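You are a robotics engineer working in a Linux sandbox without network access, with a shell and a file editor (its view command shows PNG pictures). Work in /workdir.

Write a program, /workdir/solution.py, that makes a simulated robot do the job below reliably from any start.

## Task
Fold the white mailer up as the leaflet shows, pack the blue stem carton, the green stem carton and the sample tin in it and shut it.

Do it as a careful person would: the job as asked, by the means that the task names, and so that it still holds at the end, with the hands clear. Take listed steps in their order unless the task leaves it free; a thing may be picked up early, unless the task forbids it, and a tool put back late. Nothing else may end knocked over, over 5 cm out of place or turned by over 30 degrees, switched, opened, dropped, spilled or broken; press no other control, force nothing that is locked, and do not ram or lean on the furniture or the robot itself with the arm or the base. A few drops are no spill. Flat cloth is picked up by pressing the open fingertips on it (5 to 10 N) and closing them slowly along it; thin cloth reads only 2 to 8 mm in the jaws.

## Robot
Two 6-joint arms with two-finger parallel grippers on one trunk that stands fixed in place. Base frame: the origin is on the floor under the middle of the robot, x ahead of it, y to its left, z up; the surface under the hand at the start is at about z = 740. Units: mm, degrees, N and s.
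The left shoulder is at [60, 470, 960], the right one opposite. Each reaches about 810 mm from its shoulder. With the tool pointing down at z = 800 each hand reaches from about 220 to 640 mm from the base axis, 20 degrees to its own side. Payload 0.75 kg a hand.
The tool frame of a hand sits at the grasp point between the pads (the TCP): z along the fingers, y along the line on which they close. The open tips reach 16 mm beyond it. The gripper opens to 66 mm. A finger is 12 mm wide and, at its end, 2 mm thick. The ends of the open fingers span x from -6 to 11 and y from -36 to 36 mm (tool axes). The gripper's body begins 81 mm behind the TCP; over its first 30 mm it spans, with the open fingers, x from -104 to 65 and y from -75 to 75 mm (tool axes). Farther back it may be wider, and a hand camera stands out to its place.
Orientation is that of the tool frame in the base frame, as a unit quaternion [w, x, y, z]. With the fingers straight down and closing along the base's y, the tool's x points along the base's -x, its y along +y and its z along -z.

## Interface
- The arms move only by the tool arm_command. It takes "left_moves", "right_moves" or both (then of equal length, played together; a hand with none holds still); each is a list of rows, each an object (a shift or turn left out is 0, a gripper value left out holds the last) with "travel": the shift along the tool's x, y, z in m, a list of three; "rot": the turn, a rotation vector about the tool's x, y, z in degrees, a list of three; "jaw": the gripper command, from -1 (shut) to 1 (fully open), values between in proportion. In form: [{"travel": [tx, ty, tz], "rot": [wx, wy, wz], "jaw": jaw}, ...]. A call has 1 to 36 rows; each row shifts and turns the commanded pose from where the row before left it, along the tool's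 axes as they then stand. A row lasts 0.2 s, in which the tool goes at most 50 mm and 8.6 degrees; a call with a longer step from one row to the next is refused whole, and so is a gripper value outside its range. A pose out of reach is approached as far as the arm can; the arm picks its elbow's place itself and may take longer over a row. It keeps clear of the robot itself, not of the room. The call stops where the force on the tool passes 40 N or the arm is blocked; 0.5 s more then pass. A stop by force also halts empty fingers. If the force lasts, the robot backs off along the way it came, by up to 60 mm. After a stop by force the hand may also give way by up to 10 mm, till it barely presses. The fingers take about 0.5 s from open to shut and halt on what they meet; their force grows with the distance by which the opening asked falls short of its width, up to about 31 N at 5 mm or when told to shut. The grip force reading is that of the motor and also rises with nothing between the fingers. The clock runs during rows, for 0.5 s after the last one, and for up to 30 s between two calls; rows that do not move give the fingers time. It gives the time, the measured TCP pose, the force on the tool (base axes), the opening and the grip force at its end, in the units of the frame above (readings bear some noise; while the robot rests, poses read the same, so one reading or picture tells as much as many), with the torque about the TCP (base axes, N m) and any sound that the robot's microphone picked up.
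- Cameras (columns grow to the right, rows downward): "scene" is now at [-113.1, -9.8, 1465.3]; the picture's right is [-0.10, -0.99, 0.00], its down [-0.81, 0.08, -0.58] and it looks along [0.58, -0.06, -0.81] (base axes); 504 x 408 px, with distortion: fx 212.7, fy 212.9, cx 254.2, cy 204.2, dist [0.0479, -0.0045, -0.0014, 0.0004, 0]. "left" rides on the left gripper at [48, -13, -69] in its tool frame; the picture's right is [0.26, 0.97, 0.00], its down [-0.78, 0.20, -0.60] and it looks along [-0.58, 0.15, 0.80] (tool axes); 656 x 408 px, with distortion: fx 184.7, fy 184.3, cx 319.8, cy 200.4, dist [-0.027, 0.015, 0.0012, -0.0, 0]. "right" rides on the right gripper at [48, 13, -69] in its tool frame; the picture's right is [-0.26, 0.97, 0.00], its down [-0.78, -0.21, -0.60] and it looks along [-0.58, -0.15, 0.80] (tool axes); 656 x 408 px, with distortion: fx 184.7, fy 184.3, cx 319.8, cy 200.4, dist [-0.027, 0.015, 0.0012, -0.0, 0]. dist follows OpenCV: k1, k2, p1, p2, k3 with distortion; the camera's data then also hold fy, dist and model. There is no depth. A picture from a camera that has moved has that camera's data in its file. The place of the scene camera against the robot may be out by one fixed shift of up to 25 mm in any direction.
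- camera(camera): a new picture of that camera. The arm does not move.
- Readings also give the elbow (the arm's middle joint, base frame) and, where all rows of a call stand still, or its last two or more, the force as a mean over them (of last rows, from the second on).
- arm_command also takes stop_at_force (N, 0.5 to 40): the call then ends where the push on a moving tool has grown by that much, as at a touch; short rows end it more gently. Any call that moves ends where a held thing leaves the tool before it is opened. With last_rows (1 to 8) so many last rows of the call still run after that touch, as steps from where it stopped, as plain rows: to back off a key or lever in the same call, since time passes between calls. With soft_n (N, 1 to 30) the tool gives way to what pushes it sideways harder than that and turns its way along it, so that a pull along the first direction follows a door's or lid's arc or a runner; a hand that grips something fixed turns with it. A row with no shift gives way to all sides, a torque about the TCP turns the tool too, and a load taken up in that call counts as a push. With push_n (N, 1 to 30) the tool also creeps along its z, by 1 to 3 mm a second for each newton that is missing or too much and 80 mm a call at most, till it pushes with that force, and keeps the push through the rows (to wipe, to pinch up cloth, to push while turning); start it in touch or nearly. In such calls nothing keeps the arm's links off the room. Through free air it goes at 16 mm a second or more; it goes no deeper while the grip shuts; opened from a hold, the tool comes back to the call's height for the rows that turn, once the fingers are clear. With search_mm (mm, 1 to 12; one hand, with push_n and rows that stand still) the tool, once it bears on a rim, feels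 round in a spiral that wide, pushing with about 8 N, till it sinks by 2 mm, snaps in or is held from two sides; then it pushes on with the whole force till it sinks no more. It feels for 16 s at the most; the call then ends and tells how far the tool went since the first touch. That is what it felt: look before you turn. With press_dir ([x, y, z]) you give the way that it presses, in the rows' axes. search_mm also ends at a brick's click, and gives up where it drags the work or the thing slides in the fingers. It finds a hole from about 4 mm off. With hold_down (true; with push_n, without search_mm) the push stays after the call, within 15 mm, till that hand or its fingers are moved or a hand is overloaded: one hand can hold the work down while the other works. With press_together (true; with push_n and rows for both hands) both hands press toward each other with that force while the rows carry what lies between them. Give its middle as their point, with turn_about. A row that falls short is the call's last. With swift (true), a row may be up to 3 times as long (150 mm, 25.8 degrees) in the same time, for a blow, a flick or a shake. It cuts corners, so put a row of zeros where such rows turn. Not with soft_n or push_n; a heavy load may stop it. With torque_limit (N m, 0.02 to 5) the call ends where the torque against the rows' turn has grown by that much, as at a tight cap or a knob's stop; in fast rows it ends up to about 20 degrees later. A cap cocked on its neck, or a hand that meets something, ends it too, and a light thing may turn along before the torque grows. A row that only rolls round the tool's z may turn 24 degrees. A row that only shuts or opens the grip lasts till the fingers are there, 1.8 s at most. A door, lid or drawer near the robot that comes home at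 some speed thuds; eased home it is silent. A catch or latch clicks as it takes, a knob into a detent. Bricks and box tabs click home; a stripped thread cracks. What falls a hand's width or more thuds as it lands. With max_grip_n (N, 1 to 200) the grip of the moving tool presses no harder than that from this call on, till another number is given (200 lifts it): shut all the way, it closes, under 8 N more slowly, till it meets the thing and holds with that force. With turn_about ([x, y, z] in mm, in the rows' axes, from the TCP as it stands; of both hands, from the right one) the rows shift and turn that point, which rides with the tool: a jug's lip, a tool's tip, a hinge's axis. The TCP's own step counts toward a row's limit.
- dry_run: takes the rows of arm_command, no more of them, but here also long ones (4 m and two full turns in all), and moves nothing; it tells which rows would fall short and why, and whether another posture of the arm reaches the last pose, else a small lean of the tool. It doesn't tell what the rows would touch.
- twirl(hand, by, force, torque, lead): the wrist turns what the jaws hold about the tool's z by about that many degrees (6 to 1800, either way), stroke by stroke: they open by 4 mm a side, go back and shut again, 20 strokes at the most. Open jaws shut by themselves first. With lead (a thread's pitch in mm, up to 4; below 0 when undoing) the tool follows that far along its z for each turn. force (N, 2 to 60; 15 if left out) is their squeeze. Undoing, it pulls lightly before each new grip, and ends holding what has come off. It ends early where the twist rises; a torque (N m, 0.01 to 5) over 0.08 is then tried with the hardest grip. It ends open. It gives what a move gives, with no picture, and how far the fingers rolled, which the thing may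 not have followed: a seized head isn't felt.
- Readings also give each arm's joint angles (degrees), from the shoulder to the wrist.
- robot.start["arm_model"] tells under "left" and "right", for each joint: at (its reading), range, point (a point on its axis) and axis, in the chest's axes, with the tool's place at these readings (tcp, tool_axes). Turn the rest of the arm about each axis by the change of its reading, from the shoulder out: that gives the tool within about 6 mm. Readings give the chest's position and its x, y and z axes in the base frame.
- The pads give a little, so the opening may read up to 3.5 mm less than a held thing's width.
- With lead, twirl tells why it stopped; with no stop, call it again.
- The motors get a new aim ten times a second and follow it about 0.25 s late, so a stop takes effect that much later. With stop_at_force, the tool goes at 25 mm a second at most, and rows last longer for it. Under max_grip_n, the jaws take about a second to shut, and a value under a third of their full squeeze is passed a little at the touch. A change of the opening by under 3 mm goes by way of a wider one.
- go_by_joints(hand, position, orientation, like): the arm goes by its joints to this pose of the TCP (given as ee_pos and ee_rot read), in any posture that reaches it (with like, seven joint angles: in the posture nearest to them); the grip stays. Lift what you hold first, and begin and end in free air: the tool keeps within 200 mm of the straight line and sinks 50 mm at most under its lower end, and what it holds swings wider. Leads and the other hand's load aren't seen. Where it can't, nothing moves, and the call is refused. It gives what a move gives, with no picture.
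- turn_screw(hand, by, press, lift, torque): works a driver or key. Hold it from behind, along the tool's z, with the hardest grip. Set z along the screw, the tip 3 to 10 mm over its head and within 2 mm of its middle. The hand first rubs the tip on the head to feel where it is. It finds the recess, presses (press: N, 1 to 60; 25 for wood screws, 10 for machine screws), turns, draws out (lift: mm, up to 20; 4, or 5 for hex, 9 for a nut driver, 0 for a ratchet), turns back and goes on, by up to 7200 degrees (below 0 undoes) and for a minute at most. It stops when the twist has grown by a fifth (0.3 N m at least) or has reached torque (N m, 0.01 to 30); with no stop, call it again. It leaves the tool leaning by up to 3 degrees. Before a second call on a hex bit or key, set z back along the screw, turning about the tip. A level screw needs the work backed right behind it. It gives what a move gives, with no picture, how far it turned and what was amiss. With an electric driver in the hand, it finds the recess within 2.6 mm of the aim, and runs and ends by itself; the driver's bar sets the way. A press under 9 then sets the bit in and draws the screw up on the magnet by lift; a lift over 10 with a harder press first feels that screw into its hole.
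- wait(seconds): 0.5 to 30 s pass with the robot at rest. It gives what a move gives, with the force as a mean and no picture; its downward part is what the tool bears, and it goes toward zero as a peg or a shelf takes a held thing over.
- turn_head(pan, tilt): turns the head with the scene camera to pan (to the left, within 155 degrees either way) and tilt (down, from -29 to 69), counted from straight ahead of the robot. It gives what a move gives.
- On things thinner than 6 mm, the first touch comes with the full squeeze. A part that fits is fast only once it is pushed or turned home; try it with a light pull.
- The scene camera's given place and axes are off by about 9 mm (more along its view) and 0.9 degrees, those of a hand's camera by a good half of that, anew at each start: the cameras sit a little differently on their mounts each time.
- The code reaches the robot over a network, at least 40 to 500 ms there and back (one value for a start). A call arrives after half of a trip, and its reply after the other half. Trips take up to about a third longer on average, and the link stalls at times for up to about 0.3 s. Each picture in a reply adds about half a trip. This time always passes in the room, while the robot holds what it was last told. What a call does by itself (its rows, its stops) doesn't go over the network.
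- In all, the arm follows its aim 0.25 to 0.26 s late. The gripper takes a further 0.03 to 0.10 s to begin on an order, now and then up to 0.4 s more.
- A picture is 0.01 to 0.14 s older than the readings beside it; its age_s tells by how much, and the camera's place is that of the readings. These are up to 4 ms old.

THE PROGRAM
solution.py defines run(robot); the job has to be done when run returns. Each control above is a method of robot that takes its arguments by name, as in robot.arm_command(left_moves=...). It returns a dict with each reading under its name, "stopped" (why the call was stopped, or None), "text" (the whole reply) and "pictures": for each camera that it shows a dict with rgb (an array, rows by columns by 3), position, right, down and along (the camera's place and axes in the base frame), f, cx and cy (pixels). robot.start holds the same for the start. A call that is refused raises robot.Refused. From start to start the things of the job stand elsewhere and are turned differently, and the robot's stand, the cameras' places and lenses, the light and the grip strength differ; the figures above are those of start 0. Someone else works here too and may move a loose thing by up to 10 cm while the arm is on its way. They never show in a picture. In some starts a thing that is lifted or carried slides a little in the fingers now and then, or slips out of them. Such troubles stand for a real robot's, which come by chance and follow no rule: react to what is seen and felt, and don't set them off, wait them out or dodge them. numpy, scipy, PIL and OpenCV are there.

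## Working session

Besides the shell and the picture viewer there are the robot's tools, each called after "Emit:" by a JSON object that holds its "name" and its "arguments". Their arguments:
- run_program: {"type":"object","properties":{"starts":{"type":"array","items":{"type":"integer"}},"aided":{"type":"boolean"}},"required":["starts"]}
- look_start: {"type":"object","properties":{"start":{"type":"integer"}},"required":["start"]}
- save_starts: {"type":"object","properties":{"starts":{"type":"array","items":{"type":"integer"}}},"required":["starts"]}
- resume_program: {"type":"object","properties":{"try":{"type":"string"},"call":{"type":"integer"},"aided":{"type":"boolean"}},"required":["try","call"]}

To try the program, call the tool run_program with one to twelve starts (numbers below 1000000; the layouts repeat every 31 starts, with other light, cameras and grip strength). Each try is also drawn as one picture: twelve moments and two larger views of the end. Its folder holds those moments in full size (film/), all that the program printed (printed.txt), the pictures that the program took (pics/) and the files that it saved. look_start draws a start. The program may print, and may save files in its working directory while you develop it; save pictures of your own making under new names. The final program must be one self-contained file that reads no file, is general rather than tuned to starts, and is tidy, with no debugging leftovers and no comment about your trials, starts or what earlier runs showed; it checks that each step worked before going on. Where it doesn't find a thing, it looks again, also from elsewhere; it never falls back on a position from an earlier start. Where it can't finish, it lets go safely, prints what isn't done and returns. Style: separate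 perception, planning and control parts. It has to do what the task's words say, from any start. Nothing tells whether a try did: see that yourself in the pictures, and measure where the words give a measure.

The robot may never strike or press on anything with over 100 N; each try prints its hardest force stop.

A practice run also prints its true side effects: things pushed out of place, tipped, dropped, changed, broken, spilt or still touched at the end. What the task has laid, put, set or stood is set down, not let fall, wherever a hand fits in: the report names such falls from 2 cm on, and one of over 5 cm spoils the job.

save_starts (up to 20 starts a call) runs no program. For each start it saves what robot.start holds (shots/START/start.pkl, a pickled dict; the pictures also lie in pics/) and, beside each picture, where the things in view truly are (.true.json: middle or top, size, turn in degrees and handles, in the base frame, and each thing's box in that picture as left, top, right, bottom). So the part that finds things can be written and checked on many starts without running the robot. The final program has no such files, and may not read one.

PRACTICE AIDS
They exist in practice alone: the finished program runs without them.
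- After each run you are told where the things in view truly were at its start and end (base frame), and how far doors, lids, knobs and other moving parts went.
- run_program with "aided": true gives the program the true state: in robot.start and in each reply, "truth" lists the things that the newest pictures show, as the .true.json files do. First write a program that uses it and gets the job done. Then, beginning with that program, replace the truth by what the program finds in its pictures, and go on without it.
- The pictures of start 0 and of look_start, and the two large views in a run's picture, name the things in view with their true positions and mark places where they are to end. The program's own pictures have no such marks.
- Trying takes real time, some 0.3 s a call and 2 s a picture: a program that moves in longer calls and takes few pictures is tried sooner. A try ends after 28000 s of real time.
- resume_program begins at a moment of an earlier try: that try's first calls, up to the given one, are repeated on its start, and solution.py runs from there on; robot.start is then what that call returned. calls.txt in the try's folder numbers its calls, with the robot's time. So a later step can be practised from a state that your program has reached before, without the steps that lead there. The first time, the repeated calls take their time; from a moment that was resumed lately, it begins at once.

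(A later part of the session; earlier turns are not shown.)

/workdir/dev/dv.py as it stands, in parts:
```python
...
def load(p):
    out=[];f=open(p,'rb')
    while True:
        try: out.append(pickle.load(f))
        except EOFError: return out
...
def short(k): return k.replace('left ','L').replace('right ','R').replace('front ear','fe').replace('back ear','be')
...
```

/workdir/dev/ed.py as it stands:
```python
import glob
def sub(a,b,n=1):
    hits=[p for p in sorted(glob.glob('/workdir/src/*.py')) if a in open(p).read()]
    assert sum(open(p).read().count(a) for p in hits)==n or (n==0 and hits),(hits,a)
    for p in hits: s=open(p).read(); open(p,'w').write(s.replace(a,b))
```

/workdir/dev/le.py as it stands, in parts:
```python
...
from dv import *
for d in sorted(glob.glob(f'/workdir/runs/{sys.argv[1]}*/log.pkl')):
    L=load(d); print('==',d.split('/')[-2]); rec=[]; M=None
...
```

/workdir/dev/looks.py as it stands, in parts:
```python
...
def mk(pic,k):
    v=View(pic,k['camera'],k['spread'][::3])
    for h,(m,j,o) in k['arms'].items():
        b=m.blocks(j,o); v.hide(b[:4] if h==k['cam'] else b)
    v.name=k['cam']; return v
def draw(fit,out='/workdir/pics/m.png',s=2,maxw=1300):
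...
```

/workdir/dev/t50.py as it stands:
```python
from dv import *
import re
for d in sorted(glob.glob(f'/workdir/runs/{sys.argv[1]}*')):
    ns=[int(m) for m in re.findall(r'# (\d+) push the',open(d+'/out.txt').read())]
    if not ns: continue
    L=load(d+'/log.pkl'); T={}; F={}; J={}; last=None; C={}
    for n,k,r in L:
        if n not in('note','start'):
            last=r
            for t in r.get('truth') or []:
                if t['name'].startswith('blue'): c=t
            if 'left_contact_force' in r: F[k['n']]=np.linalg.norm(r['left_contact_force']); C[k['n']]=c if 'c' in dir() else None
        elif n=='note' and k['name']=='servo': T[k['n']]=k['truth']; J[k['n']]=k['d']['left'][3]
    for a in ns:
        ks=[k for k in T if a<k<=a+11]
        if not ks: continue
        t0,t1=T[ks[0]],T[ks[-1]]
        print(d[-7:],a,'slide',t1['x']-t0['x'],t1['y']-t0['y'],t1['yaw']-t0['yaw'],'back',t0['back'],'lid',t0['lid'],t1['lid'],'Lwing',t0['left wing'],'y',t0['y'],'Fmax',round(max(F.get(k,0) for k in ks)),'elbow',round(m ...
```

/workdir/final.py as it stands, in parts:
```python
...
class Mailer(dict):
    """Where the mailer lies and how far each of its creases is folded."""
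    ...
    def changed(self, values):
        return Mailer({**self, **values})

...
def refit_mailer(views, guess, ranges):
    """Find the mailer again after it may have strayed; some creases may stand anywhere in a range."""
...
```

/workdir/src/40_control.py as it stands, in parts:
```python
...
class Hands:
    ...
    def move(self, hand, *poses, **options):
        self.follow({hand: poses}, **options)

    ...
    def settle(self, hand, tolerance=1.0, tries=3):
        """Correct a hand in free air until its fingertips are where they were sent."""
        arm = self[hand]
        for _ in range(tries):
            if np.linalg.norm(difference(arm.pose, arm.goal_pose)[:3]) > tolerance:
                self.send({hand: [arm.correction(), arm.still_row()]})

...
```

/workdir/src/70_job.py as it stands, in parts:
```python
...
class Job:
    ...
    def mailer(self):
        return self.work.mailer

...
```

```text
truly, at the start (base frame, mm): white mailer middle [382.0, -150.0, 741.0], turned -86.0 degrees; blue stem carton middle [468.0, 126.0, 749.0], turned -10.0 degrees; white mailer inside top [386.0, -149.0, 743.0], turned -86.0 degrees; green stem carton middle [359.0, -437.0, 749.0], turned 27.0 degrees; sample tin middle [474.0, -394.0, 748.0], turned -112.0 degrees; white mailer left wall top middle [370.0, 5.0, 741.0], turned to 0.0 degrees (shut 90.0, open 0.0); white mailer left outer wall middle [373.0, -30.0, 741.0], turned to -0.0 degrees (shut 90.0, open 0.0); white mailer left inner wall middle [367.0, 39.0, 741.0], turned to 0.0 degrees (shut 90.0, open 0.0); white mailer right inner wall middle [396.0, -338.0, 741.0], turned to 0.0 degrees (shut 90.0, open 0.0); white mailer left front ear middle [290.0, -48.0, 741.0], turned to -0.0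 degrees (shut 90.0, open 0.0); white mailer right wall top middle [393.0, -304.0, 741.0], turned to 0.0 degrees (shut 90.0, open 0.0); white mailer right front ear middle [306.0, -264.0, 741.0], turned to -0.0 degrees (shut 90.0, open 0.0); white mailer left back ear middle [457.0, -35.0, 741.0], turned to 0.0 degrees (shut 90.0, open 0.0); white mailer right outer wall middle [390.0, -269.0, 741.0], turned to -0.0 degrees (shut 90.0, open 0.0); white mailer front wall middle [297.0, -156.0, 741.0], turned to 0.0 degrees (shut 90.0, open 0.0); white mailer back wall middle [467.0, -143.0, 741.0], turned to -0.0 degrees (shut 90.0, open 0.0)
truly, at the end (base frame, mm): white mailer middle [390.0, -13.0, 742.0], turned -88.0 degrees; white mailer inside top [394.0, -13.0, 743.0], turned -88.0 degrees; green stem carton middle [377.0, -15.0, 752.0], turned -87.0 degrees; sample tin middle [396.0, -15.0, 769.0], turned -30.0 degrees; white mailer left lid wing middle [390.0, 65.0, 829.0], turned to 87.7 degrees (shut 90.0, open 0.0); white mailer right lid wing middle [396.0, -89.0, 829.0], turned to 93.0 degrees (shut 90.0, open 0.0); white mailer left wall top middle [387.0, 72.0, 804.0], turned to 94.9 degrees (shut 90.0, open 0.0); white mailer right wall top middle [393.0, -98.0, 805.0], turned to 83.5 degrees (shut 90.0, open 0.0); white mailer left outer wall middle [387.0, 75.0, 773.0], turned to 89.6 degrees (shut 90.0, open 0.0); white mailer right outer wall middle [393.0, -102.0, 773.0], turned to 89.6 degrees (shut 90.0, open 0.0); white mailer left inner wall middle [387.0, 69.0, 773.0], turned to 85.0 degrees (shut 90.0, open 0.0); white mailer right inner wall middle [393.0, -94.0, 774.0], turned to 95.8 degrees (shut 90.0, open 0.0); white mailer tuck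 flap middle [351.0, -14.0, 874.0], turned to 69.6 degrees (shut 90.0, open 0.0); white mailer lid middle [411.0, -12.0, 844.0], turned to 41.8 degrees (shut 90.0, open 0.0); white mailer front wall middle [336.0, -15.0, 773.0], turned to 90.0 degrees (shut 90.0, open 0.0); white mailer back wall middle [444.0, -11.0, 773.0], turned to 88.8 degrees (shut 90.0, open 0.0)
truly, parts that move: white mailer left wall top turns from 90 (shut) to 0 (open) degrees: 0 at the start, -0.2 to 99.2 on the way, 94.9 at the end; white mailer left outer wall turns from 90 (shut) to 0 (open) degrees: -0 at the start, -1.5 to 90.4 on the way, 89.6 at the end; white mailer left inner wall turns from 90 (shut) to 0 (open) degrees: 0 at the start, -0.1 to 109.3 on the way, 85 at the end; white mailer right inner wall turns from 90 (shut) to 0 (open) degrees: 0 at the start, -0.2 to 109.5 on the way, 95.8 at the end; white mailer left front ear turns from 90 (shut) to 0 (open) degrees: -0 at the start, -54 to 171.4 on the way, 89.5 at the end; white mailer right wall top turns from 90 (shut) to 0 (open) degrees: 0 at the start, 0 to 99.3 on the way, 83.5 at the end; white mailer right front ear turns from 90 (shut) to 0 (open) degrees: -0 at the start, -54 to 152.3 on the way, 89.5 at the end; white mailer left back ear turns from 90 (shut) to 0 (open) degrees: 0 at the start, -65.7 to 152.5 on the way, 89.5 at the end

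start 134: the program ran to its end; ended at 1563 s after 721 calls; force stops 0; side effects: none; picture: runs/081_start134/film.png
truly, at the start (base frame, mm): white mailer middle [339.0, -121.0, 741.0], turned -123.0 degrees; blue stem carton middle [314.0, 95.0, 749.0], turned -14.0 degrees; white mailer inside top [342.0, -124.0, 743.0], turned -123.0 degrees; green stem carton middle [381.0, -454.0, 749.0], turned -7.0 degrees; sample tin middle [359.0, -377.0, 748.0], turned -71.0 degrees; white mailer left front ear middle [328.0, 16.0, 741.0], turned to -0.0 degrees (shut 90.0, open 0.0); white mailer left outer wall middle [405.0, -21.0, 741.0], turned to -0.0 degrees (shut 90.0, open 0.0); white mailer left wall top middle [424.0, 8.0, 741.0], turned to 0.0 degrees (shut 90.0, open 0.0); white mailer left inner wall middle [442.0, 37.0, 741.0], turned to 0.0 degrees (shut 90.0, open 0.0); white mailer front wall middle [268.0, -75.0, 741.0], turned to 0.0 degrees (shut 90.0, open 0.0); white mailer right inner wall middle [236.0, -280.0, 741.0], turned to 0.0 degrees (shut 90.0, open 0.0); white mailer left back ear middle [469.0, -76.0, 741.0], turned to 0.0 degrees (shut 90.0, open 0.0); white mailer right back ear middle [350.0, -258.0, 741.0], turned to 0.0 degrees (shut 90.0, open 0.0); white mailer right wall top middle [254.0, -251.0, 741.0], turned to 0.0 degrees (shut 90.0, open 0.0); white mailer right lid wing middle [426.0, -298.0, 741.0], turned to 0.0 degrees (shut 90.0, open 0.0); white mailer back wall middle [411.0, -168.0, 741.0], turned to -0.0 degrees (shut 90.0, open 0.0)
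truly, at the end (base frame, mm): white mailer middle [392.0, -8.0, 741.0], turned -90.0 degrees; white mailer inside top [396.0, -8.0, 743.0], turned -90.0 degrees; white mailer right wall top middle [392.0, -93.0, 804.0], turned to 92.6 degrees (shut 90.0, open 0.0); white mailer left wall top middle [393.0, 77.0, 804.0], turned to 94.8 degrees (shut 90.0, open 0.0); white mailer right outer wall middle [392.0, -97.0, 773.0], turned to 89.6 degrees (shut 90.0, open 0.0); white mailer right inner wall middle [392.0, -89.0, 773.0], turned to 86.8 degrees (shut 90.0, open 0.0); white mailer right lid wing middle [393.0, -85.0, 779.0], turned to 89.0 degrees (shut 90.0, open 0.0); white mailer left outer wall middle [393.0, 80.0, 773.0], turned to 89.6 degrees (shut 90.0, open 0.0); white mailer left lid wing middle [394.0, 69.0, 779.0], turned to 90.4 degrees (shut 90.0, open 0.0); white mailer lid middle [392.0, -8.0, 802.0], turned to 91.2 degrees (shut 90.0, open 0.0)
truly, parts that move: white mailer left front ear turns from 90 (shut) to 0 (open) degrees: -0 at the start, -45.5 to 168.3 on the way, 89.5 at the end; white mailer left outer wall turns from 90 (shut) to 0 (open) degrees: -0 at the start, -0.3 to 90.4 on the way, 89.6 at the end; white mailer left wall top turns from 90 (shut) to 0 (open) degrees: 0 at the start, -0.1 to 99.1 on the way, 94.8 at the end; white mailer left inner wall turns from 90 (shut) to 0 (open) degrees: 0 at the start, 0 to 108.8 on the way, 84.6 at the end; white mailer front wall turns from 90 (shut) to 0 (open) degrees: 0 at the start, 0 to 153.2 on the way, 88.8 at the end; white mailer right inner wall turns from 90 (shut) to 0 (open) degrees: 0 at the start, 0 to 109 on the way, 86.8 at the end; white mailer left back ear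 turns from 90 (shut) to 0 (open) degrees: 0 at the start, -61.5 to 152.9 on the way, 89.4 at the end; white mailer right back ear turns from 90 (shut) to 0 (open) degrees: 0 at the start, -61.5 to 146.2 on the way, 89.5 at the end

start 135: the program ran to its end; ended at 1708 s after 669 calls; force stops 0; side effects: none; picture: runs/081_start135/film.png
truly, at the start (base frame, mm): white mailer middle [334.0, -135.0, 741.0], turned -99.0 degrees; blue stem carton middle [322.0, 172.0, 749.0], turned -1.0 degrees; white mailer inside top [338.0, -135.0, 743.0], turned -99.0 degrees; green stem carton middle [437.0, -445.0, 749.0], turned -12.0 degrees; sample tin middle [471.0, -348.0, 748.0], turned -68.0 degrees; white mailer left front ear middle [267.0, -14.0, 741.0], turned to -0.0 degrees (shut 90.0, open 0.0); white mailer left outer wall middle [352.0, -16.0, 741.0], turned to -0.0 degrees (shut 90.0, open 0.0); white mailer left wall top middle [357.0, 18.0, 741.0], turned to 0.0 degrees (shut 90.0, open 0.0); white mailer left inner wall middle [363.0, 52.0, 741.0], turned to 0.0 degrees (shut 90.0, open 0.0); white mailer front wall middle [249.0, -121.0, 741.0], turned to 0.0 degrees (shut 90.0, open 0.0); white mailer left back ear middle [433.0, -40.0, 741.0], turned to 0.0 degrees (shut 90.0, open 0.0); white mailer back wall middle [418.0, -148.0, 741.0], turned to -0.0 degrees (shut 90.0, open 0.0); white mailer right inner wall middle [304.0, -321.0, 741.0], turned to 0.0 degrees (shut 90.0, open 0.0); white mailer right wall top middle [310.0, -288.0, 741.0], turned to 0.0 degrees (shut 90.0, open 0.0); white mailer left lid wing middle [517.0, -62.0, 741.0], turned to 0.0 degrees (shut 90.0, open 0.0); white mailer right front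 ear middle [234.0, -229.0, 741.0], turned to -0.0 degrees (shut 90.0, open 0.0)
truly, at the end (base frame, mm): white mailer middle [386.0, -9.0, 742.0], turned -87.0 degrees; white mailer inside top [390.0, -9.0, 743.0], turned -87.0 degrees; white mailer right wall top middle [391.0, -94.0, 805.0], turned to 82.6 degrees (shut 90.0, open 0.0); white mailer right outer wall middle [391.0, -97.0, 773.0], turned to 89.6 degrees (shut 90.0, open 0.0); white mailer left wall top middle [381.0, 76.0, 804.0], turned to 95.0 degrees (shut 90.0, open 0.0); white mailer right inner wall middle [391.0, -90.0, 774.0], turned to 96.7 degrees (shut 90.0, open 0.0); white mailer right lid wing middle [391.0, -86.0, 779.0], turned to 89.1 degrees (shut 90.0, open 0.0); white mailer left outer wall middle [381.0, 80.0, 773.0], turned to 89.6 degrees (shut 90.0, open 0.0); white mailer left lid wing middle [383.0, 69.0, 779.0], turned to 88.7 degrees (shut 90.0, open 0.0); white mailer left inner wall middle [381.0, 73.0, 773.0], turned to 84.6 degrees (shut 90.0, open 0.0); white mailer lid middle [386.0, -9.0, 802.0], turned to 91.2 degrees (shut 90.0, open 0.0); white mailer front wall middle [332.0, -12.0, 773.0], turned to 89.2 degrees (shut 90.0, open 0.0); white mailer tuck flap middle [335.0, -12.0, 772.0], turned to 88.4 degrees (shut 90.0, open 0.0)
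truly, parts that move: white mailer left front ear turns from 90 (shut) to 0 (open) degrees: -0 at the start, -51.3 to 166.2 on the way, 89.5 at the end; white mailer left outer wall turns from 90 (shut) to 0 (open) degrees: -0 at the start, -0.1 to 90.4 on the way, 89.6 at the end; white mailer left wall top turns from 90 (shut) to 0 (open) degrees: 0 at the start, 0 to 99 on the way, 95 at the end; white mailer left inner wall turns from 90 (shut) to 0 (open) degrees: 0 at the start, -0.1 to 107.8 on the way, 84.6 at the end; white mailer front wall turns from 90 (shut) to 0 (open) degrees: 0 at the start, 0 to 154.7 on the way, 89.2 at the end; white mailer left back ear turns from 90 (shut) to 0 (open) degrees: 0 at the start, -66.9 to 147.6 on the way, 89.5 at the end; white mailer back wall turns from 90 (shut) to 0 (open) degrees: -0 at the start, -0 to 159.3 on the way, 91.2 at the end; white mailer right inner wall turns from 90 (shut) to 0 (open) degrees: 0 at the start, 0 to 109.2 on the way, 96.7 at the end

start 136: the program ran to its end; ended at 1483 s after 708 calls; force stops 0; side effects: none; picture: runs/081_start136/film.png
truly, at the start (base frame, mm): white mailer middle [351.0, -87.0, 741.0], turned -65.0 degrees; blue stem carton middle [393.0, 169.0, 749.0], turned -14.0 degrees; white mailer inside top [354.0, -85.0, 743.0], turned -65.0 degrees; green stem carton middle [367.0, -424.0, 749.0], turned 25.0 degrees; sample tin middle [579.0, -274.0, 748.0], turned -68.0 degrees; white mailer left back ear middle [380.0, 48.0, 741.0], turned to 0.0 degrees (shut 90.0, open 0.0); white mailer right inner wall middle [431.0, -258.0, 741.0], turned to 0.0 degrees (shut 90.0, open 0.0); white mailer left wall top middle [285.0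, 53.0, 741.0], turned to 0.0 degrees (shut 90.0, open 0.0); white mailer left outer wall middle [299.0, 22.0, 741.0], turned to -0.0 degrees (shut 90.0, open 0.0); white mailer left inner wall middle [270.0, 84.0, 741.0], turned to 0.0 degrees (shut 90.0, open 0.0); white mailer right wall top middle [416.0, -227.0, 741.0], turned to 0.0 degrees (shut 90.0, open 0.0); white mailer right front ear middle [321.0, -221.0, 741.0], turned to -0.0 degrees (shut 90.0, open 0.0); white mailer left lid wing middle [461.0, 76.0, 741.0], turned to 0.0 degrees (shut 90.0, open 0.0); white mailer right outer wall middle [402.0, -195.0, 741.0], turned to -0.0 degrees (shut 90.0, open 0.0); white mailer back wall middle [428.0, -50.0, 741.0], turned to -0.0 degrees (shut 90.0, open 0.0); white mailer left front ear middle [228.0, -24.0, 741.0], turned to -0.0 degrees (shut 90.0, open 0.0)
truly, at the end (base frame, mm): white mailer middle [381.0, -16.0, 741.0], turned -93.0 degrees; white mailer inside top [385.0, -17.0, 743.0], turned -93.0 degrees; white mailer right wall top middle [377.0, -101.0, 805.0], turned to 81.5 degrees (shut 90.0, open 0.0); white mailer right outer wall middle [377.0, -105.0, 773.0], turned to 89.6 degrees (shut 90.0, open 0.0); white mailer right inner wall middle [377.0, -98.0, 775.0], turned to 97.8 degrees (shut 90.0, open 0.0); white mailer right lid wing middle [379.0, -94.0, 779.0], turned to 89.1 degrees (shut 90.0, open 0.0); white mailer left wall top middle [385.0, 69.0, 804.0], turned to 91.4 degrees (shut 90.0, open 0.0); white mailer left outer wall middle [386.0, 72.0, 773.0], turned to 89.6 degrees (shut 90.0, open 0.0); white mailer left inner wall middle [385.0, 65.0, 773.0], turned to 88.9 degrees (shut 90.0, open 0.0); white mailer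 left lid wing middle [386.0, 61.0, 779.0], turned to 88.0 degrees (shut 90.0, open 0.0); white mailer lid middle [382.0, -16.0, 802.0], turned to 91.5 degrees (shut 90.0, open 0.0); white mailer front wall middle [327.0, -14.0, 773.0], turned to 89.5 degrees (shut 90.0, open 0.0); white mailer tuck flap middle [330.0, -14.0, 772.0], turned to 88.0 degrees (shut 90.0, open 0.0)
truly, parts that move: white mailer left back ear turns from 90 (shut) to 0 (open) degrees: 0 at the start, -69.4 to 151.6 on the way, 89.5 at the end; white mailer right inner wall turns from 90 (shut) to 0 (open) degrees: 0 at the start, -0.1 to 108.7 on the way, 97.8 at the end; white mailer left wall top turns from 90 (shut) to 0 (open) degrees: 0 at the start, -0.2 to 98.9 on the way, 91.4 at the end; white mailer left outer wall turns from 90 (shut) to 0 (open) degrees: -0 at the start, -0.1 to 90.4 on the way, 89.6 at the end; white mailer left inner wall turns from 90 (shut) to 0 (open) degrees: 0 at the start, 0 to 108.3 on the way, 88.9 at the end; white mailer right wall top turns from 90 (shut) to 0 (open) degrees: 0 at the start, 0 to 98.9 on the way, 81.5 at the end; white mailer right front ear turns from 90 (shut) to 0 (open) degrees: -0 at the start, -49.1 to 153.1 on the way, 89.5 at the end; white mailer left lid wing turns from 90 (shut) to 0 (open) degrees: 0 at the start, -14.7 to 151.5 on the way, 88 at the end

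start 137: the program ran to its end; ended at 1642 s after 731 calls; force stops 0; side effects: none; picture: runs/081_start137/film.png
truly, at the start (base frame, mm): white mailer middle [340.0, -95.0, 741.0], turned -120.0 degrees; blue stem carton middle [324.0, 166.0, 749.0], turned -5.0 degrees; white mailer inside top [343.0, -97.0, 743.0], turned -120.0 degrees; green stem carton middle [350.0, -405.0, 749.0], turned -24.0 degrees; sample tin middle [459.0, -360.0, 748.0], turned -80.0 degrees; white mailer left front ear middle [321.0, 41.0, 741.0], turned to -0.0 degrees (shut 90.0, open 0.0); white mailer left outer wall middle [400.0, 9.0, 741.0], turned to -0.0 degrees (shut 90.0, open 0.0); white mailer left wall top middle [417.0, 39.0, 741.0], turned to 0.0 degrees (shut 90.0, open 0.0); white mailer left inner wall middle [434.0, 69.0, 741.0], turned to 0.0 degrees (shut 90.0, open 0.0); white mailer front wall middle [266.0, -52.0, 741.0], turned to 0.0 degrees (shut 90.0, open 0.0); white mailer left back ear middle [467.0, -43.0, 741.0], turned to 0.0 degrees (shut 90.0, open 0.0); white mailer back wall middle [414.0, -138.0, 741.0], turned to -0.0 degrees (shut 90.0, open 0.0); white mailer right lid wing middle [437.0, -267.0, 741.0], turned to 0.0 degrees (shut 90.0, open 0.0); white mailer right back ear middle [359.0, -231.0, 741.0], turned to 0.0 degrees (shut 90.0, open 0.0); white mailer left lid wing middle [537.0, -93.0, 741.0], turned to 0.0 degrees (shut 90.0, open 0.0); white mailer right inner wall middle [246.0, -259.0, 741.0], turned to 0.0 degrees (shut 90.0, open 0.0)
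truly, at the end (base frame, mm): white mailer middle [394.0, -16.0, 741.0], turned -90.0 degrees; white mailer inside top [398.0, -16.0, 743.0], turned -90.0 degrees; white mailer right wall top middle [395.0, -101.0, 805.0], turned to 81.5 degrees (shut 90.0, open 0.0); white mailer right outer wall middle [395.0, -105.0, 773.0], turned to 89.6 degrees (shut 90.0, open 0.0); white mailer right inner wall middle [395.0, -97.0, 775.0], turned to 97.8 degrees (shut 90.0, open 0.0); white mailer right lid wing middle [396.0, -93.0, 779.0], turned to 89.1 degrees (shut 90.0, open 0.0); white mailer left wall top middle [394.0, 69.0, 805.0], turned to 82.4 degrees (shut 90.0, open 0.0); white mailer left outer wall middle [394.0, 72.0, 773.0], turned to 89.6 degrees (shut 90.0, open 0.0); white mailer left inner wall middle [394.0, 65.0, 774.0], turned to 96.9 degrees (shut 90.0, open 0.0); white mailer left lid wing middle [395.0, 61.0, 779.0], turned to 89.1 degrees (shut 90.0, open 0.0); white mailer lid middle [395.0, -16.0, 802.0], turned to 91.2 degrees (shut 90.0, open 0.0); white mailer front wall middle [340.0, -16.0, 773.0], turned to 89.1 degrees (shut 90.0, open 0.0); white mailer tuck flap middle [343.0, -16.0, 772.0], turned to 88.4 degrees (shut 90.0, open 0.0)
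truly, parts that move: white mailer left front ear turns from 90 (shut) to 0 (open) degrees: -0 at the start, -42.3 to 171.5 on the way, 89.5 at the end; white mailer left outer wall turns from 90 (shut) to 0 (open) degrees: -0 at the start, -0.2 to 90.4 on the way, 89.6 at the end; white mailer left wall top turns from 90 (shut) to 0 (open) degrees: 0 at the start, -0.2 to 99.2 on the way, 82.4 at the end; white mailer left inner wall turns from 90 (shut) to 0 (open) degrees: 0 at the start, 0 to 109.3 on the way, 96.9 at the end; white mailer front wall turns from 90 (shut) to 0 (open) degrees: 0 at the start, 0 to 152.2 on the way, 89.1 at the end; white mailer left back ear turns from 90 (shut) to 0 (open) degrees: 0 at the start, -67 to 152 on the way, 89.5 at the end; white mailer back wall turns from 90 (shut) to 0 (open) degrees: -0 at the start, -0 to 159.4 on the way, 91.2 at the end; white mailer right lid wing turns from 90 (shut) to 0 (open) degrees: 0 at the start, -0.5 to 149.2 on the way, 89.1 at the end

start 138: the program ran to its end; ended at 1424 s after 668 calls; force stops 0; side effects: none; picture: runs/081_start138/film.png
truly, at the start (base frame, mm): white mailer middle [390.0, -103.0, 741.0], turned -97.0 degrees; blue stem carton middle [433.0, 169.0, 749.0], turned 9.0 degrees; white mailer inside top [394.0, -104.0, 743.0], turned -97.0 degrees; green stem carton middle [412.0, -459.0, 749.0], turned -29.0 degrees; sample tin middle [474.0, -348.0, 748.0], turned -98.0 degrees; white mailer left front ear middle [321.0, 16.0, 741.0], turned to -0.0 degrees (shut 90.0, open 0.0); white mailer front wall middle [305.0, -92.0, 741.0], turned to 0.0 degrees (shut 90.0, open 0.0); white mailer left outer wall middle [405.0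, 16.0, 741.0], turned to -0.0 degrees (shut 90.0, open 0.0); white mailer left wall top middle [410.0, 50.0, 741.0], turned to 0.0 degrees (shut 90.0, open 0.0); white mailer left inner wall middle [414.0, 84.0, 741.0], turned to 0.0 degrees (shut 90.0, open 0.0); white mailer left back ear middle [487.0, -6.0, 741.0], turned to 0.0 degrees (shut 90.0, open 0.0); white mailer right front ear middle [292.0, -200.0, 741.0], turned to -0.0 degrees (shut 90.0, open 0.0); white mailer back wall middle [475.0, -114.0, 741.0], turned to -0.0 degrees (shut 90.0, open 0.0); white mailer right outer wall middle [374.0, -222.0, 741.0], turned to -0.0 degrees (shut 90.0, open 0.0); white mailer right inner wall middle [365.0, -291.0, 741.0], turned to 0.0 degrees (shut 90.0, open 0.0); white mailer right wall top middle [370.0, -257.0, 741.0], turned to 0.0 degrees (shut 90.0, open 0.0)
truly, at the end (base frame, mm): white mailer middle [391.0, -7.0, 742.0], turned -88.0 degrees; white mailer inside top [395.0, -7.0, 743.0], turned -88.0 degrees; white mailer right wall top middle [395.0, -92.0, 805.0], turned to 81.0 degrees (shut 90.0, open 0.0); white mailer left wall top middle [388.0, 78.0, 804.0], turned to 95.0 degrees (shut 90.0, open 0.0); white mailer right outer wall middle [395.0, -96.0, 773.0], turned to 89.6 degrees (shut 90.0, open 0.0); white mailer left outer wall middle [388.0, 81.0, 773.0], turned to 89.6 degrees (shut 90.0, open 0.0); white mailer right inner wall middle [394.0, -89.0, 775.0], turned to 98.2 degrees (shut 90.0, open 0.0); white mailer right lid wing middle [396.0, -83.0, 779.0], turned to 93.3 degrees (shut 90.0, open 0.0); white mailer left inner wall middle [388.0, 74.0, 773.0], turned to 84.3 degrees (shut 90.0, open 0.0); white mailer left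 lid wing middle [390.0, 70.0, 779.0], turned to 89.0 degrees (shut 90.0, open 0.0); white mailer lid middle [392.0, -7.0, 802.0], turned to 92.0 degrees (shut 90.0, open 0.0)
truly, parts that move: white mailer left front ear turns from 90 (shut) to 0 (open) degrees: -0 at the start, -42.1 to 166.7 on the way, 89.5 at the end; white mailer front wall turns from 90 (shut) to 0 (open) degrees: 0 at the start, 0 to 152.3 on the way, 89.8 at the end; white mailer left outer wall turns from 90 (shut) to 0 (open) degrees: -0 at the start, -0.1 to 90.4 on the way, 89.6 at the end; white mailer left wall top turns from 90 (shut) to 0 (open) degrees: 0 at the start, 0 to 99 on the way, 95 at the end; white mailer left inner wall turns from 90 (shut) to 0 (open) degrees: 0 at the start, 0 to 108.9 on the way, 84.3 at the end; white mailer left back ear turns from 90 (shut) to 0 (open) degrees: 0 at the start, -62.8 to 150.9 on the way, 89.5 at the end; white mailer right front ear turns from 90 (shut) to 0 (open) degrees: -0 at the start, -42 to 151.6 on the way, 89.5 at the end; white mailer back wall turns from 90 (shut) to 0 (open) degrees: -0 at the start, -0 to 158.1 on the way, 90.4 at the end
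```

```bash
cd /workdir && cat > r <<'E'
#!/bin/bash
# r RUN: troubles and repeats
cd /workdir
grep -H "Trouble\|STOP\|route short\|EXC" runs/${1}_*/out.txt | grep -v "held thing" | sed -E 's/runs.[0-9]+_start//; s/.out.txt//; s/stopped in row [0-9]+ //; s/the force on the tool.*/40N/; s/while trying to//' | cut -c1-150
for d in runs/${1}_*; do echo -n "${d##*start}: "; grep "^# " $d/out.txt | sed -E 's/^# [0-9]+ //; s/ t[0-9]+ real.*//' | uniq -dc | tr -s ' \n' ' '; grep -c RECENTRE $d/out.txt | tr '\n' ' '; tail -1 $d/out.txt | cut -c1-60; done; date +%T
E
chmod +x r; ./r 081
```

```text
133:Trouble  lower the lid: the mailer does not look as it should
133:Trouble  lower the lid: the mailer does not look as it should
133:Trouble  lower the lid: the mailer does not look as it should
133:# 730 EXC StepFailed('3 attempts were not enough') ['dv.py:76', '70_job.py:69']
87:  !! route short right 7 4
129:  2 push the blue stem carton to the back 2 fold the right wing in 1 # 744 ALL DONE t1690 real2367
130:  2 push the blue stem carton to the back 2 fold the right wing in 1 # 729 ALL DONE t1520 real2241
131:  2 push the blue stem carton to the back 1 # 705 ALL DONE t1563 real2214
132:  2 push the blue stem carton to the back 1 # 705 ALL DONE t1556 real2274
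133:  2 lay the blank straight 2 push the blue stem carton to the back 2 fold the right wing in 4 lower the lid 0 # 730 EXC StepFailed('3 attempts were not enough') ['dv.py:7
134:  2 push the blue stem carton to the back 2 fold the left wing in 1 # 721 ALL DONE t1563 real2171
135: 0 # 669 ALL DONE t1707 real2384
136: 1 # 708 ALL DONE t1482 real2090
137:  2 put the blue stem carton aside 2 push the blue stem carton to the back 2 pack the sample tin 1 # 731 ALL DONE t1642 real2178
138:  2 fold the right wing in 0 # 668 ALL DONE t1424 real2104
59:  2 fold the right wing in 0 # 677 ALL DONE t1529 real2167
87: 1 # 689 ALL DONE t1846 real2425
05:10:27
```

```bash
cd /workdir; grep -v "far -" runs/081_start133/out.txt | sed -n '/crease the tuck/,$p' | cut -c1-170; cd dev; python3 t50.py 081 | cut -c1-70; for d in ../runs/081_*; do echo -n "${d##*start}: "; sed -n '/pack the blue/,/pack the green/p' $d/out.txt | grep "spot b\|look" | tail -n +4 | cut -c5-44 | sed 's/err.*//; s/look 0...//' | tr '\n' '|'; echo; done
```

```text
# 550 crease the tuck flap t1126 real1634
555 look 0.70 @390,-9,-88.1 err -1,-3,-1
580 look 0.68 @396,-12,-88.7 err 5,-4,-2 front 82?(TRUE 88) lid 6 tuck 69 Lwing -1(TRUE -8)
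# 580 fold the left wing in t1202 real1784
584 look 0.80 @391,-13,-86.7 err 0,-5,0 front 82?(TRUE 88) Lwing -13(TRUE -8)
595 look 0.80 @390,-13,-87.5 err -0,-4,-1 front 82?(TRUE 89) lid -2 Lwing 85
# 595 fold the right wing in t1247 real1868
604 look 0.82 @392,-9,-90.1 err 1,-1,-2 front 85 Rwing -4
608 look 0.66 @392,-9,-89.6 err 1,-1,-2
625 look 0.85 @391,-8,-88.4 err -1,-2,-0 front 87(TRUE 90) lid -4 Rwing 84
# 625 fold the right wing in t1311 real1973
629 look 0.86 @391,-9,-88.7 err -1,-3,-1 front 87(TRUE 90) Rwing 90
639 look 0.88 @390,-8,-88.7 err -2,-2,-1 front 86(TRUE 90) lid -2 Rwing 91
# 639 lower the lid t1339 real2036
648 look 0.68 @393,-10,-88.5 err 1,-4,-1
Trouble while trying to lower the lid: the mailer does not look as it should
  at ['do:63', 'lower_lid:403', 'inspect:90', 'look:83']
677 look 0.62 @392,-10,-91.4 err 2,-3,-3 lid -2?(TRUE 42) Ltop 81(TRUE 95) Linner 97?(TRUE 85)
# 684 lower the lid t1440 real2207
Trouble while trying to lower the lid: the mailer does not look as it should
  at ['do:63', 'lower_lid:401', 'hold_by_side:187', 'line_up:148', 'look:83']
700 look 0.64 @391,-14,-90.1 err 1,-3,-2 lid -2?(TRUE 42) Ltop 81?(TRUE 95) Linner 97?(TRUE 85)
# 707 lower the lid t1497 real2277
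Trouble while trying to lower the lid: the mailer does not look as it should
  at ['do:63', 'lower_lid:401', 'hold_by_side:187', 'line_up:148', 'look:83']
723 look 0.67 @391,-16,-89.8 err 1,-3,-2 lid -2?(TRUE 42) Ltop 81(TRUE 95) Linner 97?(TRUE 85)
# 730 lower the lid t1549 real2382
# 730 EXC StepFailed('3 attempts were not enough') ['dv.py:76', '70_job.py:69']
tart129 500 slide 8.0 -1.0 1.0 back 82.9 lid -41.7 -40.2 Lwing -0.5 y 
tart129 511 slide 2.0 0.0 0.0 back 82.9 lid -40.2 -40.2 Lwing -0.5 y -
tart130 496 slide 7.0 -1.0 1.0 back 84.6 lid -45.2 -43.4 Lwing -0.7 y 
tart130 510 slide 2.0 -1.0 0.0 back 84.6 lid -43.4 -43.4 Lwing -0.7 y 
tart131 488 slide 8.0 -1.0 1.0 back 83.3 lid -43.5 -41.9 Lwing -1.2 y 
tart131 499 slide 3.0 0.0 0.0 back 83.3 lid -41.9 -41.9 Lwing -1.2 y -
tart132 462 slide 7.0 0.0 1.0 back 83.4 lid -43.1 -41.9 Lwing -0.5 y -
tart132 474 slide 3.0 0.0 0.0 back 83.4 lid -41.9 -41.8 Lwing -0.5 y -
tart133 475 slide 8.0 0.0 1.0 back 83.4 lid -43.0 -41.5 Lwing 0.0 y -6
tart133 486 slide 2.0 0.0 0.0 back 83.4 lid -41.5 -41.5 Lwing 0.0 y -6
tart134 479 slide 8.0 0.0 1.0 back 84.9 lid -45.1 -43.0 Lwing 0.0 y -1
tart134 490 slide 2.0 0.0 0.0 back 84.9 lid -43.0 -43.0 Lwing 0.0 y -1
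tart135 448 slide 4.0 0.0 1.0 back 83.2 lid -43.7 -42.6 Lwing 0.3 y -1
tart136 450 slide 5.0 -1.0 0.0 back 83.1 lid -42.9 -42.0 Lwing 1.0 y -
tart137 489 slide 9.0 -1.0 0.0 back 83.1 lid -42.6 -41.2 Lwing -1.2 y 
tart137 503 slide 3.0 0.0 0.0 back 83.1 lid -41.2 -41.1 Lwing -1.2 y -
tart138 442 slide 5.0 -1.0 1.0 back 83.1 lid -42.9 -41.2 Lwing 0.0 y -
start59 451 slide 4.0 0.0 0.0 back 83.1 lid -42.6 -42.1 Lwing 0.9 y -1
start87 481 slide 4.0 -1.0 2.0 back 83.4 lid -43.1 -41.2 Lwing -0.6 y 
129: spot b 385,-12,87 true 377,-15,87 z752| @384,-11,-93.0 | @391,-13,-91.7 |spot b 419,-17,82 true 410,-20,82 z752| @393,-13,-91.8 |spot b 426,-17,85 true 417,-21,85 z752|
130: spot b 379,-19,89 true 377,-23,89 z752| @381,-18,-90.6 | @387,-19,-89.3 |spot b 415,-23,85 true 413,-27,85 z752| @389,-19,-89.3 |spot b 422,-24,87 true 420,-28,87 z752|
131: spot b 384,-14,-90 true 380,-10,-89 z752| @384,-13,-90.4 | @391,-14,-89.4 |spot b 418,-17,86 true 415,-13,86 z752| @392,-15,-89.4 |spot b 425,-18,87 true 421,-14,87 z752|
132: spot b 387,-11,-88 true 390,-11,-88 z752| @386,-12,-87.7 | @393,-12,-87.0 |spot b 421,-13,89 true 423,-14,89 z752| @397,-11,-87.9 |spot b 428,-13,89 true 430,-14,89 z752|
133: spot b 379,-9,-89 true 380,-5,-88 z752| @380,-9,-88.5 | @387,-10,-87.8 |spot b 414,-10,87 true 415,-6,88 z752| @388,-9,-87.9 |spot b 421,-11,88 true 421,-7,89 z752|
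134: spot b 384,-12,-89 true 388,-14,-89 z752| @382,-11,-88.2 | @390,-11,-86.7 |spot b 417,-13,87 true 421,-15,87 z752| @392,-12,-86.8 |spot b 425,-14,88 true 428,-16,89 z752|
135: spot b 387,-9,-88 true 387,-9,-88 z752| @386,-11,-87.8 | @390,-12,-87.2 |spot b 420,-11,87 true 419,-11,88 z752|
136: spot b 391,-16,90 true 389,-20,-90 z752| @390,-17,-90.0 | @394,-19,-89.3 |spot b 423,-20,85 true 421,-24,85 z752|
137: spot b 387,-11,-89 true 388,-13,-90 z752| @387,-11,-89.8 | @394,-13,-89.3 |spot b 422,-14,85 true 423,-16,85 z752| @396,-13,-89.5 |spot b 428,-15,86 true 430,-17,86 z752|
138: spot b 388,-13,-89 true 389,-16,-89 z752| @386,-13,-88.9 | @391,-15,-87.4 |spot b 421,-15,86 true 421,-20,86 z752|
59: spot b 396,-13,90 true 398,-19,-90 z752| @391,-12,-89.7 | @396,-13,-89.7 |spot b 426,-15,86 true 428,-21,86 z752|
87: spot b 386,-17,89 true 388,-18,-90 z752| @382,-15,-89.9 | @386,-16,-88.8 |spot b 416,-19,85 true 419,-22,85 z752|
```

```bash
cd /workdir/dev; python3 - <<'E'
from ed import sub
sub('''        hands.move("left", at(near, 7), pace=4)
        hands.move("left", at(far, 13), pace=3)
        hands.settle("left", 1.5, 1)
        hands.move("left", at(far - 6, 13), at(0, 100), pace=15)
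''','''        hands.move("left", at(near, 10), at(far, 10), pace=4)
        hands.move("left", at(far - 8, 12), at(4, 100), pace=15)
''')
sub('''        """The fingers rise as they push, which eases the carton so that it does not drag the mailer along."""
''','''        """The push goes a little too far, since the carton drags the mailer along."""
''')
sub("FLOOR_Y - carton.width - 5","FLOOR_Y - carton.width + 1")
E
sed -n '/^class Contours/,/^def refit_mailer/p' ../src/30_vision.py; cat looks.py
```

```text
class Contours:
    """The edge samples of some panels that a camera should see.

    A cut edge shows as a dark brown band, so the picture grows darker from
    the panel's face onto the band, and from any card behind onto it too.
    """

    def __init__(self, frames, view, camera, panels=ALL_PANELS):
        eye, stack = camera[:3, 3], np.array(list(frames.values()))
        own = stack[EDGES.panel]
        along, outward, middle = (np.einsum("nij,nj->ni", own[:, :3, :3], part)
                                  for part in (EDGES.along, EDGES.outward, EDGES.points))
        middle = middle + own[:, :3, 3]
        sight = unit(eye - middle)
        face = own[:, :3, 2] * np.sign(dot(sight, own[:, :3, 2]))[:, None]
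        cut = EDGES.neighbour < 0
        corner = ~cut & (dot(sight, own[:, :3, 2]) < 0) & (dot(sight, stack[EDGES.neighbour, :3, 2]) > 0)
        band = cut * dot(sight, outward) * 2 * HALF_THICK * view.focal[0] / np.linalg.norm(eye - middle, axis=1)
        near = np.flatnonzero(panels[EDGES.panel] & ((cut | corner) & (dot(sight, face) > 0.12) | (band > 1.5)))
        index = np.r_[near, np.flatnonzero(panels[EDGES.panel] & (band > 1.5) & (middle[:, 2] > TABLE_Z + 8))]
        side = np.where(np.arange(len(index)) < len(near), 1, -1)[:, None]
        bulge = np.where(corner[:, None], unit(face + outward - sight * dot(sight, face + outward)[:, None]), face)
        points = middle[index] + side * HALF_THICK * bulge[index]
        outward = side * (outward - face * (band > 0)[:, None])[index]
        hidden, on_card = card_on_rays(frames, eye, points, np.array([EDGES.panel[index], EDGES.neighbour[index]]))
        from_face = (side[:, 0] > 0) & (dot(sight, face) > 0.12)[index]
        darker = np.where(from_face, (band[index] > 0.7) | ~on_card & (face[index, 2] > 0.8), on_card)
        keep = ~hidden & view.shows(points, camera)
        self.view, self.camera = view, camera
        self.panel, self.points, self.darker = EDGES.panel[index[keep]], points[keep], darker[keep]
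        self.pixels, self.normals = view.across(self.points, along[index[keep]], outward[keep], camera)
        lengths = np.linalg.norm(view.pixels(self.points + along[index[keep]] * EDGE_SPACING, camera) - self.pixels, axis=1)
        self.weights = np.clip(lengths / 3, 0, 1) * np.where(darker | ~on_card, 1, 0.4)[keep]
        self.bands = middle[index[keep & (side[:, 0] < 0)]]

    def support(self, blur, motions=np.eye(4)[None]):
        """How well the picture bears the contours out, after each of some rigid motions."""
        def moved(points):
            return self.view.pixels(points @ motions[:, :3, :3].transpose(0, 2, 1) + motions[:, None, :3, 3], self.camera)

        slopes = np.stack([sample(slope, moved(self.points)) for slope in self.view.slopes(blur)], -1)
        drop, skew = -dot(slopes, self.normals), np.abs(dot(slopes, self.normals[:, ::-1] * (1, -1)))
        evidence = np.maximum(drop, -np.where(self.darker, 0.4, 0.7) * drop) - 0.4 * skew - 0.25
        brown = np.sqrt(sample(self.view.brownness(blur), moved(self.bands))) - 0.4
        return evidence @ self.weights + 1.5 * brown.sum(1)


def find_steps(view, pixels, normals, reach, darker=True):
    """Along each normal, the offset and strength of the best step in brightness."""
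    pitch = 0.25 if reach < 5 else 0.5
    offsets = np.arange(-reach - 1, reach + 1.01, pitch)
    profiles = np.exp(sample(view.shade, pixels[:, None] + normals[:, None] * offsets[:, None]))
    slopes = -gaussian_filter1d(profiles, 0.5 / pitch, axis=1, order=1, mode="nearest") / pitch
    slopes = np.where(np.reshape(darker, (-1, 1)), slopes, np.abs(slopes)) / profiles.max(1, keepdims=True)
    peaks = np.zeros_like(slopes)
    peaks[:, 1:-1] = slopes[:, 1:-1] * (slopes[:, 1:-1] >= np.maximum(slopes[:, :-2], slopes[:, 2:]))
    best = (np.sqrt(peaks.clip(0, 0.12)) * np.exp(-0.4 * (offsets / reach) ** 2)).argmax(1)
    return offsets[best], peaks[np.arange(len(best)), best]


def pull_on_points(view, camera, points, normals):
    """How far each pixel moves along its normal when its point moves along x, y and z."""
    pixels = view.pixels(points, camera)
    return np.stack([dot(view.pixels(points + 0.1 * axis, camera) - pixels, normals) * 10 for axis in np.eye(3)], 1)


class Fit:
    """The mailer's model, and the cameras' places, drawn onto the edges in some views."""

    def __init__(self, views, guess, spread, reaches=(10, 7, 5, 3, 2, 2), panels=ALL_PANELS):
        self.views, self.mailer, self.panels = views, Mailer(guess), panels
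        self.margins = {}
        self.camera_steps = np.zeros((len(views), 6))
        self.guess = np.array([guess[name] for name in FREEDOMS])
        spreads = [[spread.get(name, 1e-3) for name in FREEDOMS]] + [view.spread for view in views]
        self.prior = np.concatenate(spreads) ** -2.0
        for reach in reaches:
            self.improve(reach)

    @property
    def cameras(self):
        return [nudged(view.camera, step) for view, step in zip(self.views, self.camera_steps)]

    def improve(self, reach):
        count = len(FREEDOMS)
        values = np.array([self.mailer[name] for name in FREEDOMS])
        self.information = np.diag(self.prior)
        gradient = -self.prior * np.r_[values - self.guess, self.camera_steps.ravel()]
        frames = self.mailer.panel_frames()
        pivots = np.array([apply(frames[name], PANELS[name].pivot) for name in CREASES])
        axes = np.array([frames[name][:3, :3] @ PANELS[name].axis for name in CREASES])
        self.expected, self.found = np.zeros((2, len(PANELS)))
        for number, (view, camera) in enumerate(zip(self.views, self.cameras)):
            seen = Contours(frames, view, camera, self.panels)
            if len(seen.points) == 0:
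                continue
            offsets, strength = find_steps(view, seen.pixels, seen.normals, reach, seen.darker)
            pull = pull_on_points(view, camera, seen.points, seen.normals)
            rows = np.zeros((len(pull), len(self.prior)))
            rows[:, :6] = np.c_[pull, np.cross(seen.points - frames["floor"][:3, 3], pull)]
            swing = np.einsum("nkj,nj->nk", np.cross(axes, seen.points[:, None] - pivots), pull)
            rows[:, 6:count] = swing * EDGES.moved_by[seen.panel]
            rows[:, 3:count] *= RAD
            first = count + 6 * number
            rows[:, first:first + 6] = -np.c_[pull, np.cross(seen.points - camera[:3, 3], pull) * RAD]
            scale = max(0.5, reach / 3)
            weights = seen.weights * np.clip(strength / 0.05, 0, 1) / (1 + (offsets / scale) ** 2) ** 2 / (2 * scale) ** 2
            self.information += rows.T @ (rows * weights[:, None])
            gradient += rows.T @ (weights * offsets)
            self.expected += np.bincount(seen.panel, seen.weights, len(PANELS))
            self.found += np.bincount(seen.panel, seen.weights * (strength > 0.02) * (np.abs(offsets) < 1.3), len(PANELS))
        step = np.linalg.solve(self.information, gradient)
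        self.mailer = Mailer(zip(FREEDOMS, values + step[:count]))
        self.camera_steps += step[count:].reshape(-1, 6)

    @property
    def agreement(self):
        """The share of the edges in view that lie where the model has them."""
        return self.found.sum() / max(self.expected.sum(), 1)

    def confirms(self, name):
        """Whether the edges that a crease moves were seen where the model has them."""
        moved = EDGES.panels_moved_by([name])
        return self.found[moved].sum() > max(8, 0.55 * self.expected[moved].sum()) and self.margins.get(name, np.inf) > 2

    def doubts(self):
        """The creases of the panels that should show but do not."""
        return [name for name, found, expected in zip(CREASES, self.found[1:], self.expected[1:]) if found < 0.5 * (expected - 8)]


def best_place(views, guess, panels, shifts, turns):
    """The mailer after the shift and turn on the table that the views bear out best."""
    steps = cuboid(shifts, shifts, turns)
    frame, contours = guess.frame, [Contours(guess.panel_frames(), view, view.camera, panels) for view in views]
    motions = np.array([nudged(frame, np.array([x, y, 0, 0, 0, yaw])) for x, y, yaw in steps]) @ inverse(frame)
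    support = [sum(seen.support(2.0, part) for seen in contours) for part in np.array_split(motions, len(shifts))]
    x, y, yaw = steps[np.argmax(np.concatenate(support))]
    return guess.changed({"x": guess["x"] + x, "y": guess["y"] + y, "yaw": guess["yaw"] + yaw})


def search_mailer(view, guess, unknown):
    """Find the mailer in a view from afar after it has been moved."""
    known = ~EDGES.panels_moved_by(unknown)
    rough = best_place([view], guess, known, np.arange(-184, 185, 8), np.arange(-44, 45, 4))
    return best_place([view], rough, known, np.arange(-9, 10, 3), np.arange(-6, 7, 2))


def search_creases(fit, guess, ranges):
    """The mailer with the angles that the views bear out best, and by how much each beats its rivals."""
    def scan(mailer, name, unknown):
        angles, panels = np.arange(*ranges[name], 1.5), ~EDGES.panels_moved_by(unknown)
        states = [mailer.changed({name: angle}) for angle in angles]
        support = [sum(Contours(frames, view, camera, panels).support(1.3)[0] for view, camera in zip(fit.views, cameras))
                   for frames in map(Mailer.panel_frames, states)]
        surprise = [sum(abs(state[each] - guess[each]) for each in ranges) / 20 for state in states]
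        return angles, states, np.subtract(support, surprise)

    names, cameras = [name for name in CREASES if name in ranges], fit.cameras
    candidates, margins = [fit.mailer], {}
    for index, name in enumerate(names):
        peaks = []
        for mailer in candidates:
            _, states, merits = scan(mailer, name, names[index + 1:])
            peaks += [(merits[at], states[at]) for at in np.flatnonzero(merits == maximum_filter1d(merits, 7))]
        peaks.sort(key=lambda peak: -peak[0])
        candidates = [state for merit, state in peaks[:3] if merit > peaks[0][0] - 20]
    mailer = candidates[0]
    for name in names:
        angles, states, merits = scan(mailer, name, [])
        mailer = states[merits.argmax()]
        margins[name] = merits.max() - merits[np.abs(angles - mailer[name]) > 8].max()
    return mailer, margins


def refit_mailer(views, guess, ranges):
"""collect logged looks: python3 dev/looks.py run... -> dev/looks/<run>.pkl"""
import sys; sys.path.insert(0,'/workdir/dev')
from dv import *
def looks(run):
    out=[];cur=None;pic=None;T={}
    L=load(glob.glob(f'/workdir/runs/{run}*/log.pkl')[0])
    for n,k,r in L:
        if n=='camera': pic=r['pictures'][k['camera']]
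        elif n=='note' and k['name']=='view':
            if cur is None: cur=dict(n=k['n'],views=[],fresh={},mailer=k['mailer']); out.append(cur)
            cur['views'].append((pic,k)); cur['fresh'].update(k['fresh']); cur['truth']=k['truth']
        elif n=='note' and k['name']=='look':
            if cur: cur.update(k)
            cur=None
        elif n!='note' and not any(x[0]=='note' and x[1]['name']=='look' for x in L[:0]): cur=cur if NEW(L) else None
    return out
_c={}
def NEW(L):
    if id(L) not in _c: _c[id(L)]=any(x[0]=='note' and x[1]['name']=='look' for x in L)
    return _c[id(L)]
def mk(pic,k):
    v=View(pic,k['camera'],k['spread'][::3])
    for h,(m,j,o) in k['arms'].items():
        b=m.blocks(j,o); v.hide(b[:4] if h==k['cam'] else b)
    v.name=k['cam']; return v
def draw(fit,out='/workdir/pics/m.png',s=2,maxw=1300):
    ims=[]
    for v,c in zip(fit.views,fit.cameras):
        C=Contours(fit.mailer.panel_frames(),v,c)
        if len(C.points)<3: continue
        lo=np.maximum(C.pixels.min(0)-25,0).astype(int); hi=(C.pixels.max(0)+25).astype(int)
        im=v.rgb[lo[1]:hi[1],lo[0]:hi[0]]; z=min(420/im.shape[0],650/im.shape[1]); im=cv2.resize((255*(im/255)**.7).astype(np.uint8),None,fx=z,fy=z,interpolation=cv2.INTER_CUBIC)
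        for p,d in zip((C.pixels-lo+.5)*z-.5,C.darker): cv2.circle(im,tuple(p.round().astype(int).tolist()),1,(255,0,0) if d else (0,200,255),-1)
        if v.name!='scene': im=im[::-1,::-1]
        ims.append(np.pad(im,((0,421-im.shape[0]),(0,4),(0,0))))
    im=np.concatenate(ims,1)
    if out: cv2.imwrite(out,im[:,:,::-1])
    return im
```

```bash
cd /workdir/dev; cat > t52.py <<'E'
from looks import *
L=load(glob.glob(f'/workdir/runs/{sys.argv[1]}*/log.pkl')[0]); V={}
for n,k,r in L:
    if n=='camera': pic=r['pictures'][k['camera']]
    elif n=='note' and k['name']=='view': V[k['n']]=(pic,k)
a,b=int(sys.argv[2]),int(sys.argv[3])
ns=[n for n in V if a<=n<=b]; print([(n,V[n][1]['cam']) for n in ns])
views=[mk(*V[n]) for n in ns]; k=V[ns[0]][1]; ex=eval(sys.argv[4])
g=Mailer(k['mailer']).changed({n:v[1] for n,v in ex.items()})
f=refit_mailer(views,g,{n:(v[0],v[2]) for n,v in ex.items()})
print(f.agreement,f.margins,{n:(round(f.mailer[n],1),k['truth'].get(n)) for n in ('x','y','yaw','lid','tuck','back','front','left wing','right wing')},k['truth']['tilt'])
print({short(n):(int(a),int(b)) for n,a,b in zip(PANELS,f.found,f.expected) if b>1})
draw(f)
E
python3 t52.py 081_start133 649 668 "{'lid':(-15,46,70)}"
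```

```text
[(662, 'right'), (663, 'scene'), (664, 'left')]
0.4196541075536163 {'lid': np.float64(13.945936272081752)} {'x': (np.float64(389.6), 390.0), 'y': (np.float64(-7.7), -4.0), 'yaw': (np.float64(-88.7), -88.0), 'lid': (np.float64(49.4), 45.1), 'tuck': (np.float64(69.1), 69.6), 'back': (np.float64(84.7), 88.8), 'front': (np.float64(88.7), 90.0), 'left wing': (np.float64(85.2), 87.9), 'right wing': (np.float64(89.3), 93.1)} 0
{'floor': (6, 13), 'front': (49, 103), 'back': (0, 1), 'lid': (10, 67), 'tuck': (20, 113), 'Lfe': (2, 4), 'Lwing': (2, 36), 'Louter': (41, 43), 'Ltop': (9, 10), 'Linner': (0, 1), 'Rfe': (3, 5), 'Rwing': (14, 36), 'Router': (7, 8), 'Rtop': (28, 29), 'Rinner': (12, 23)}
```

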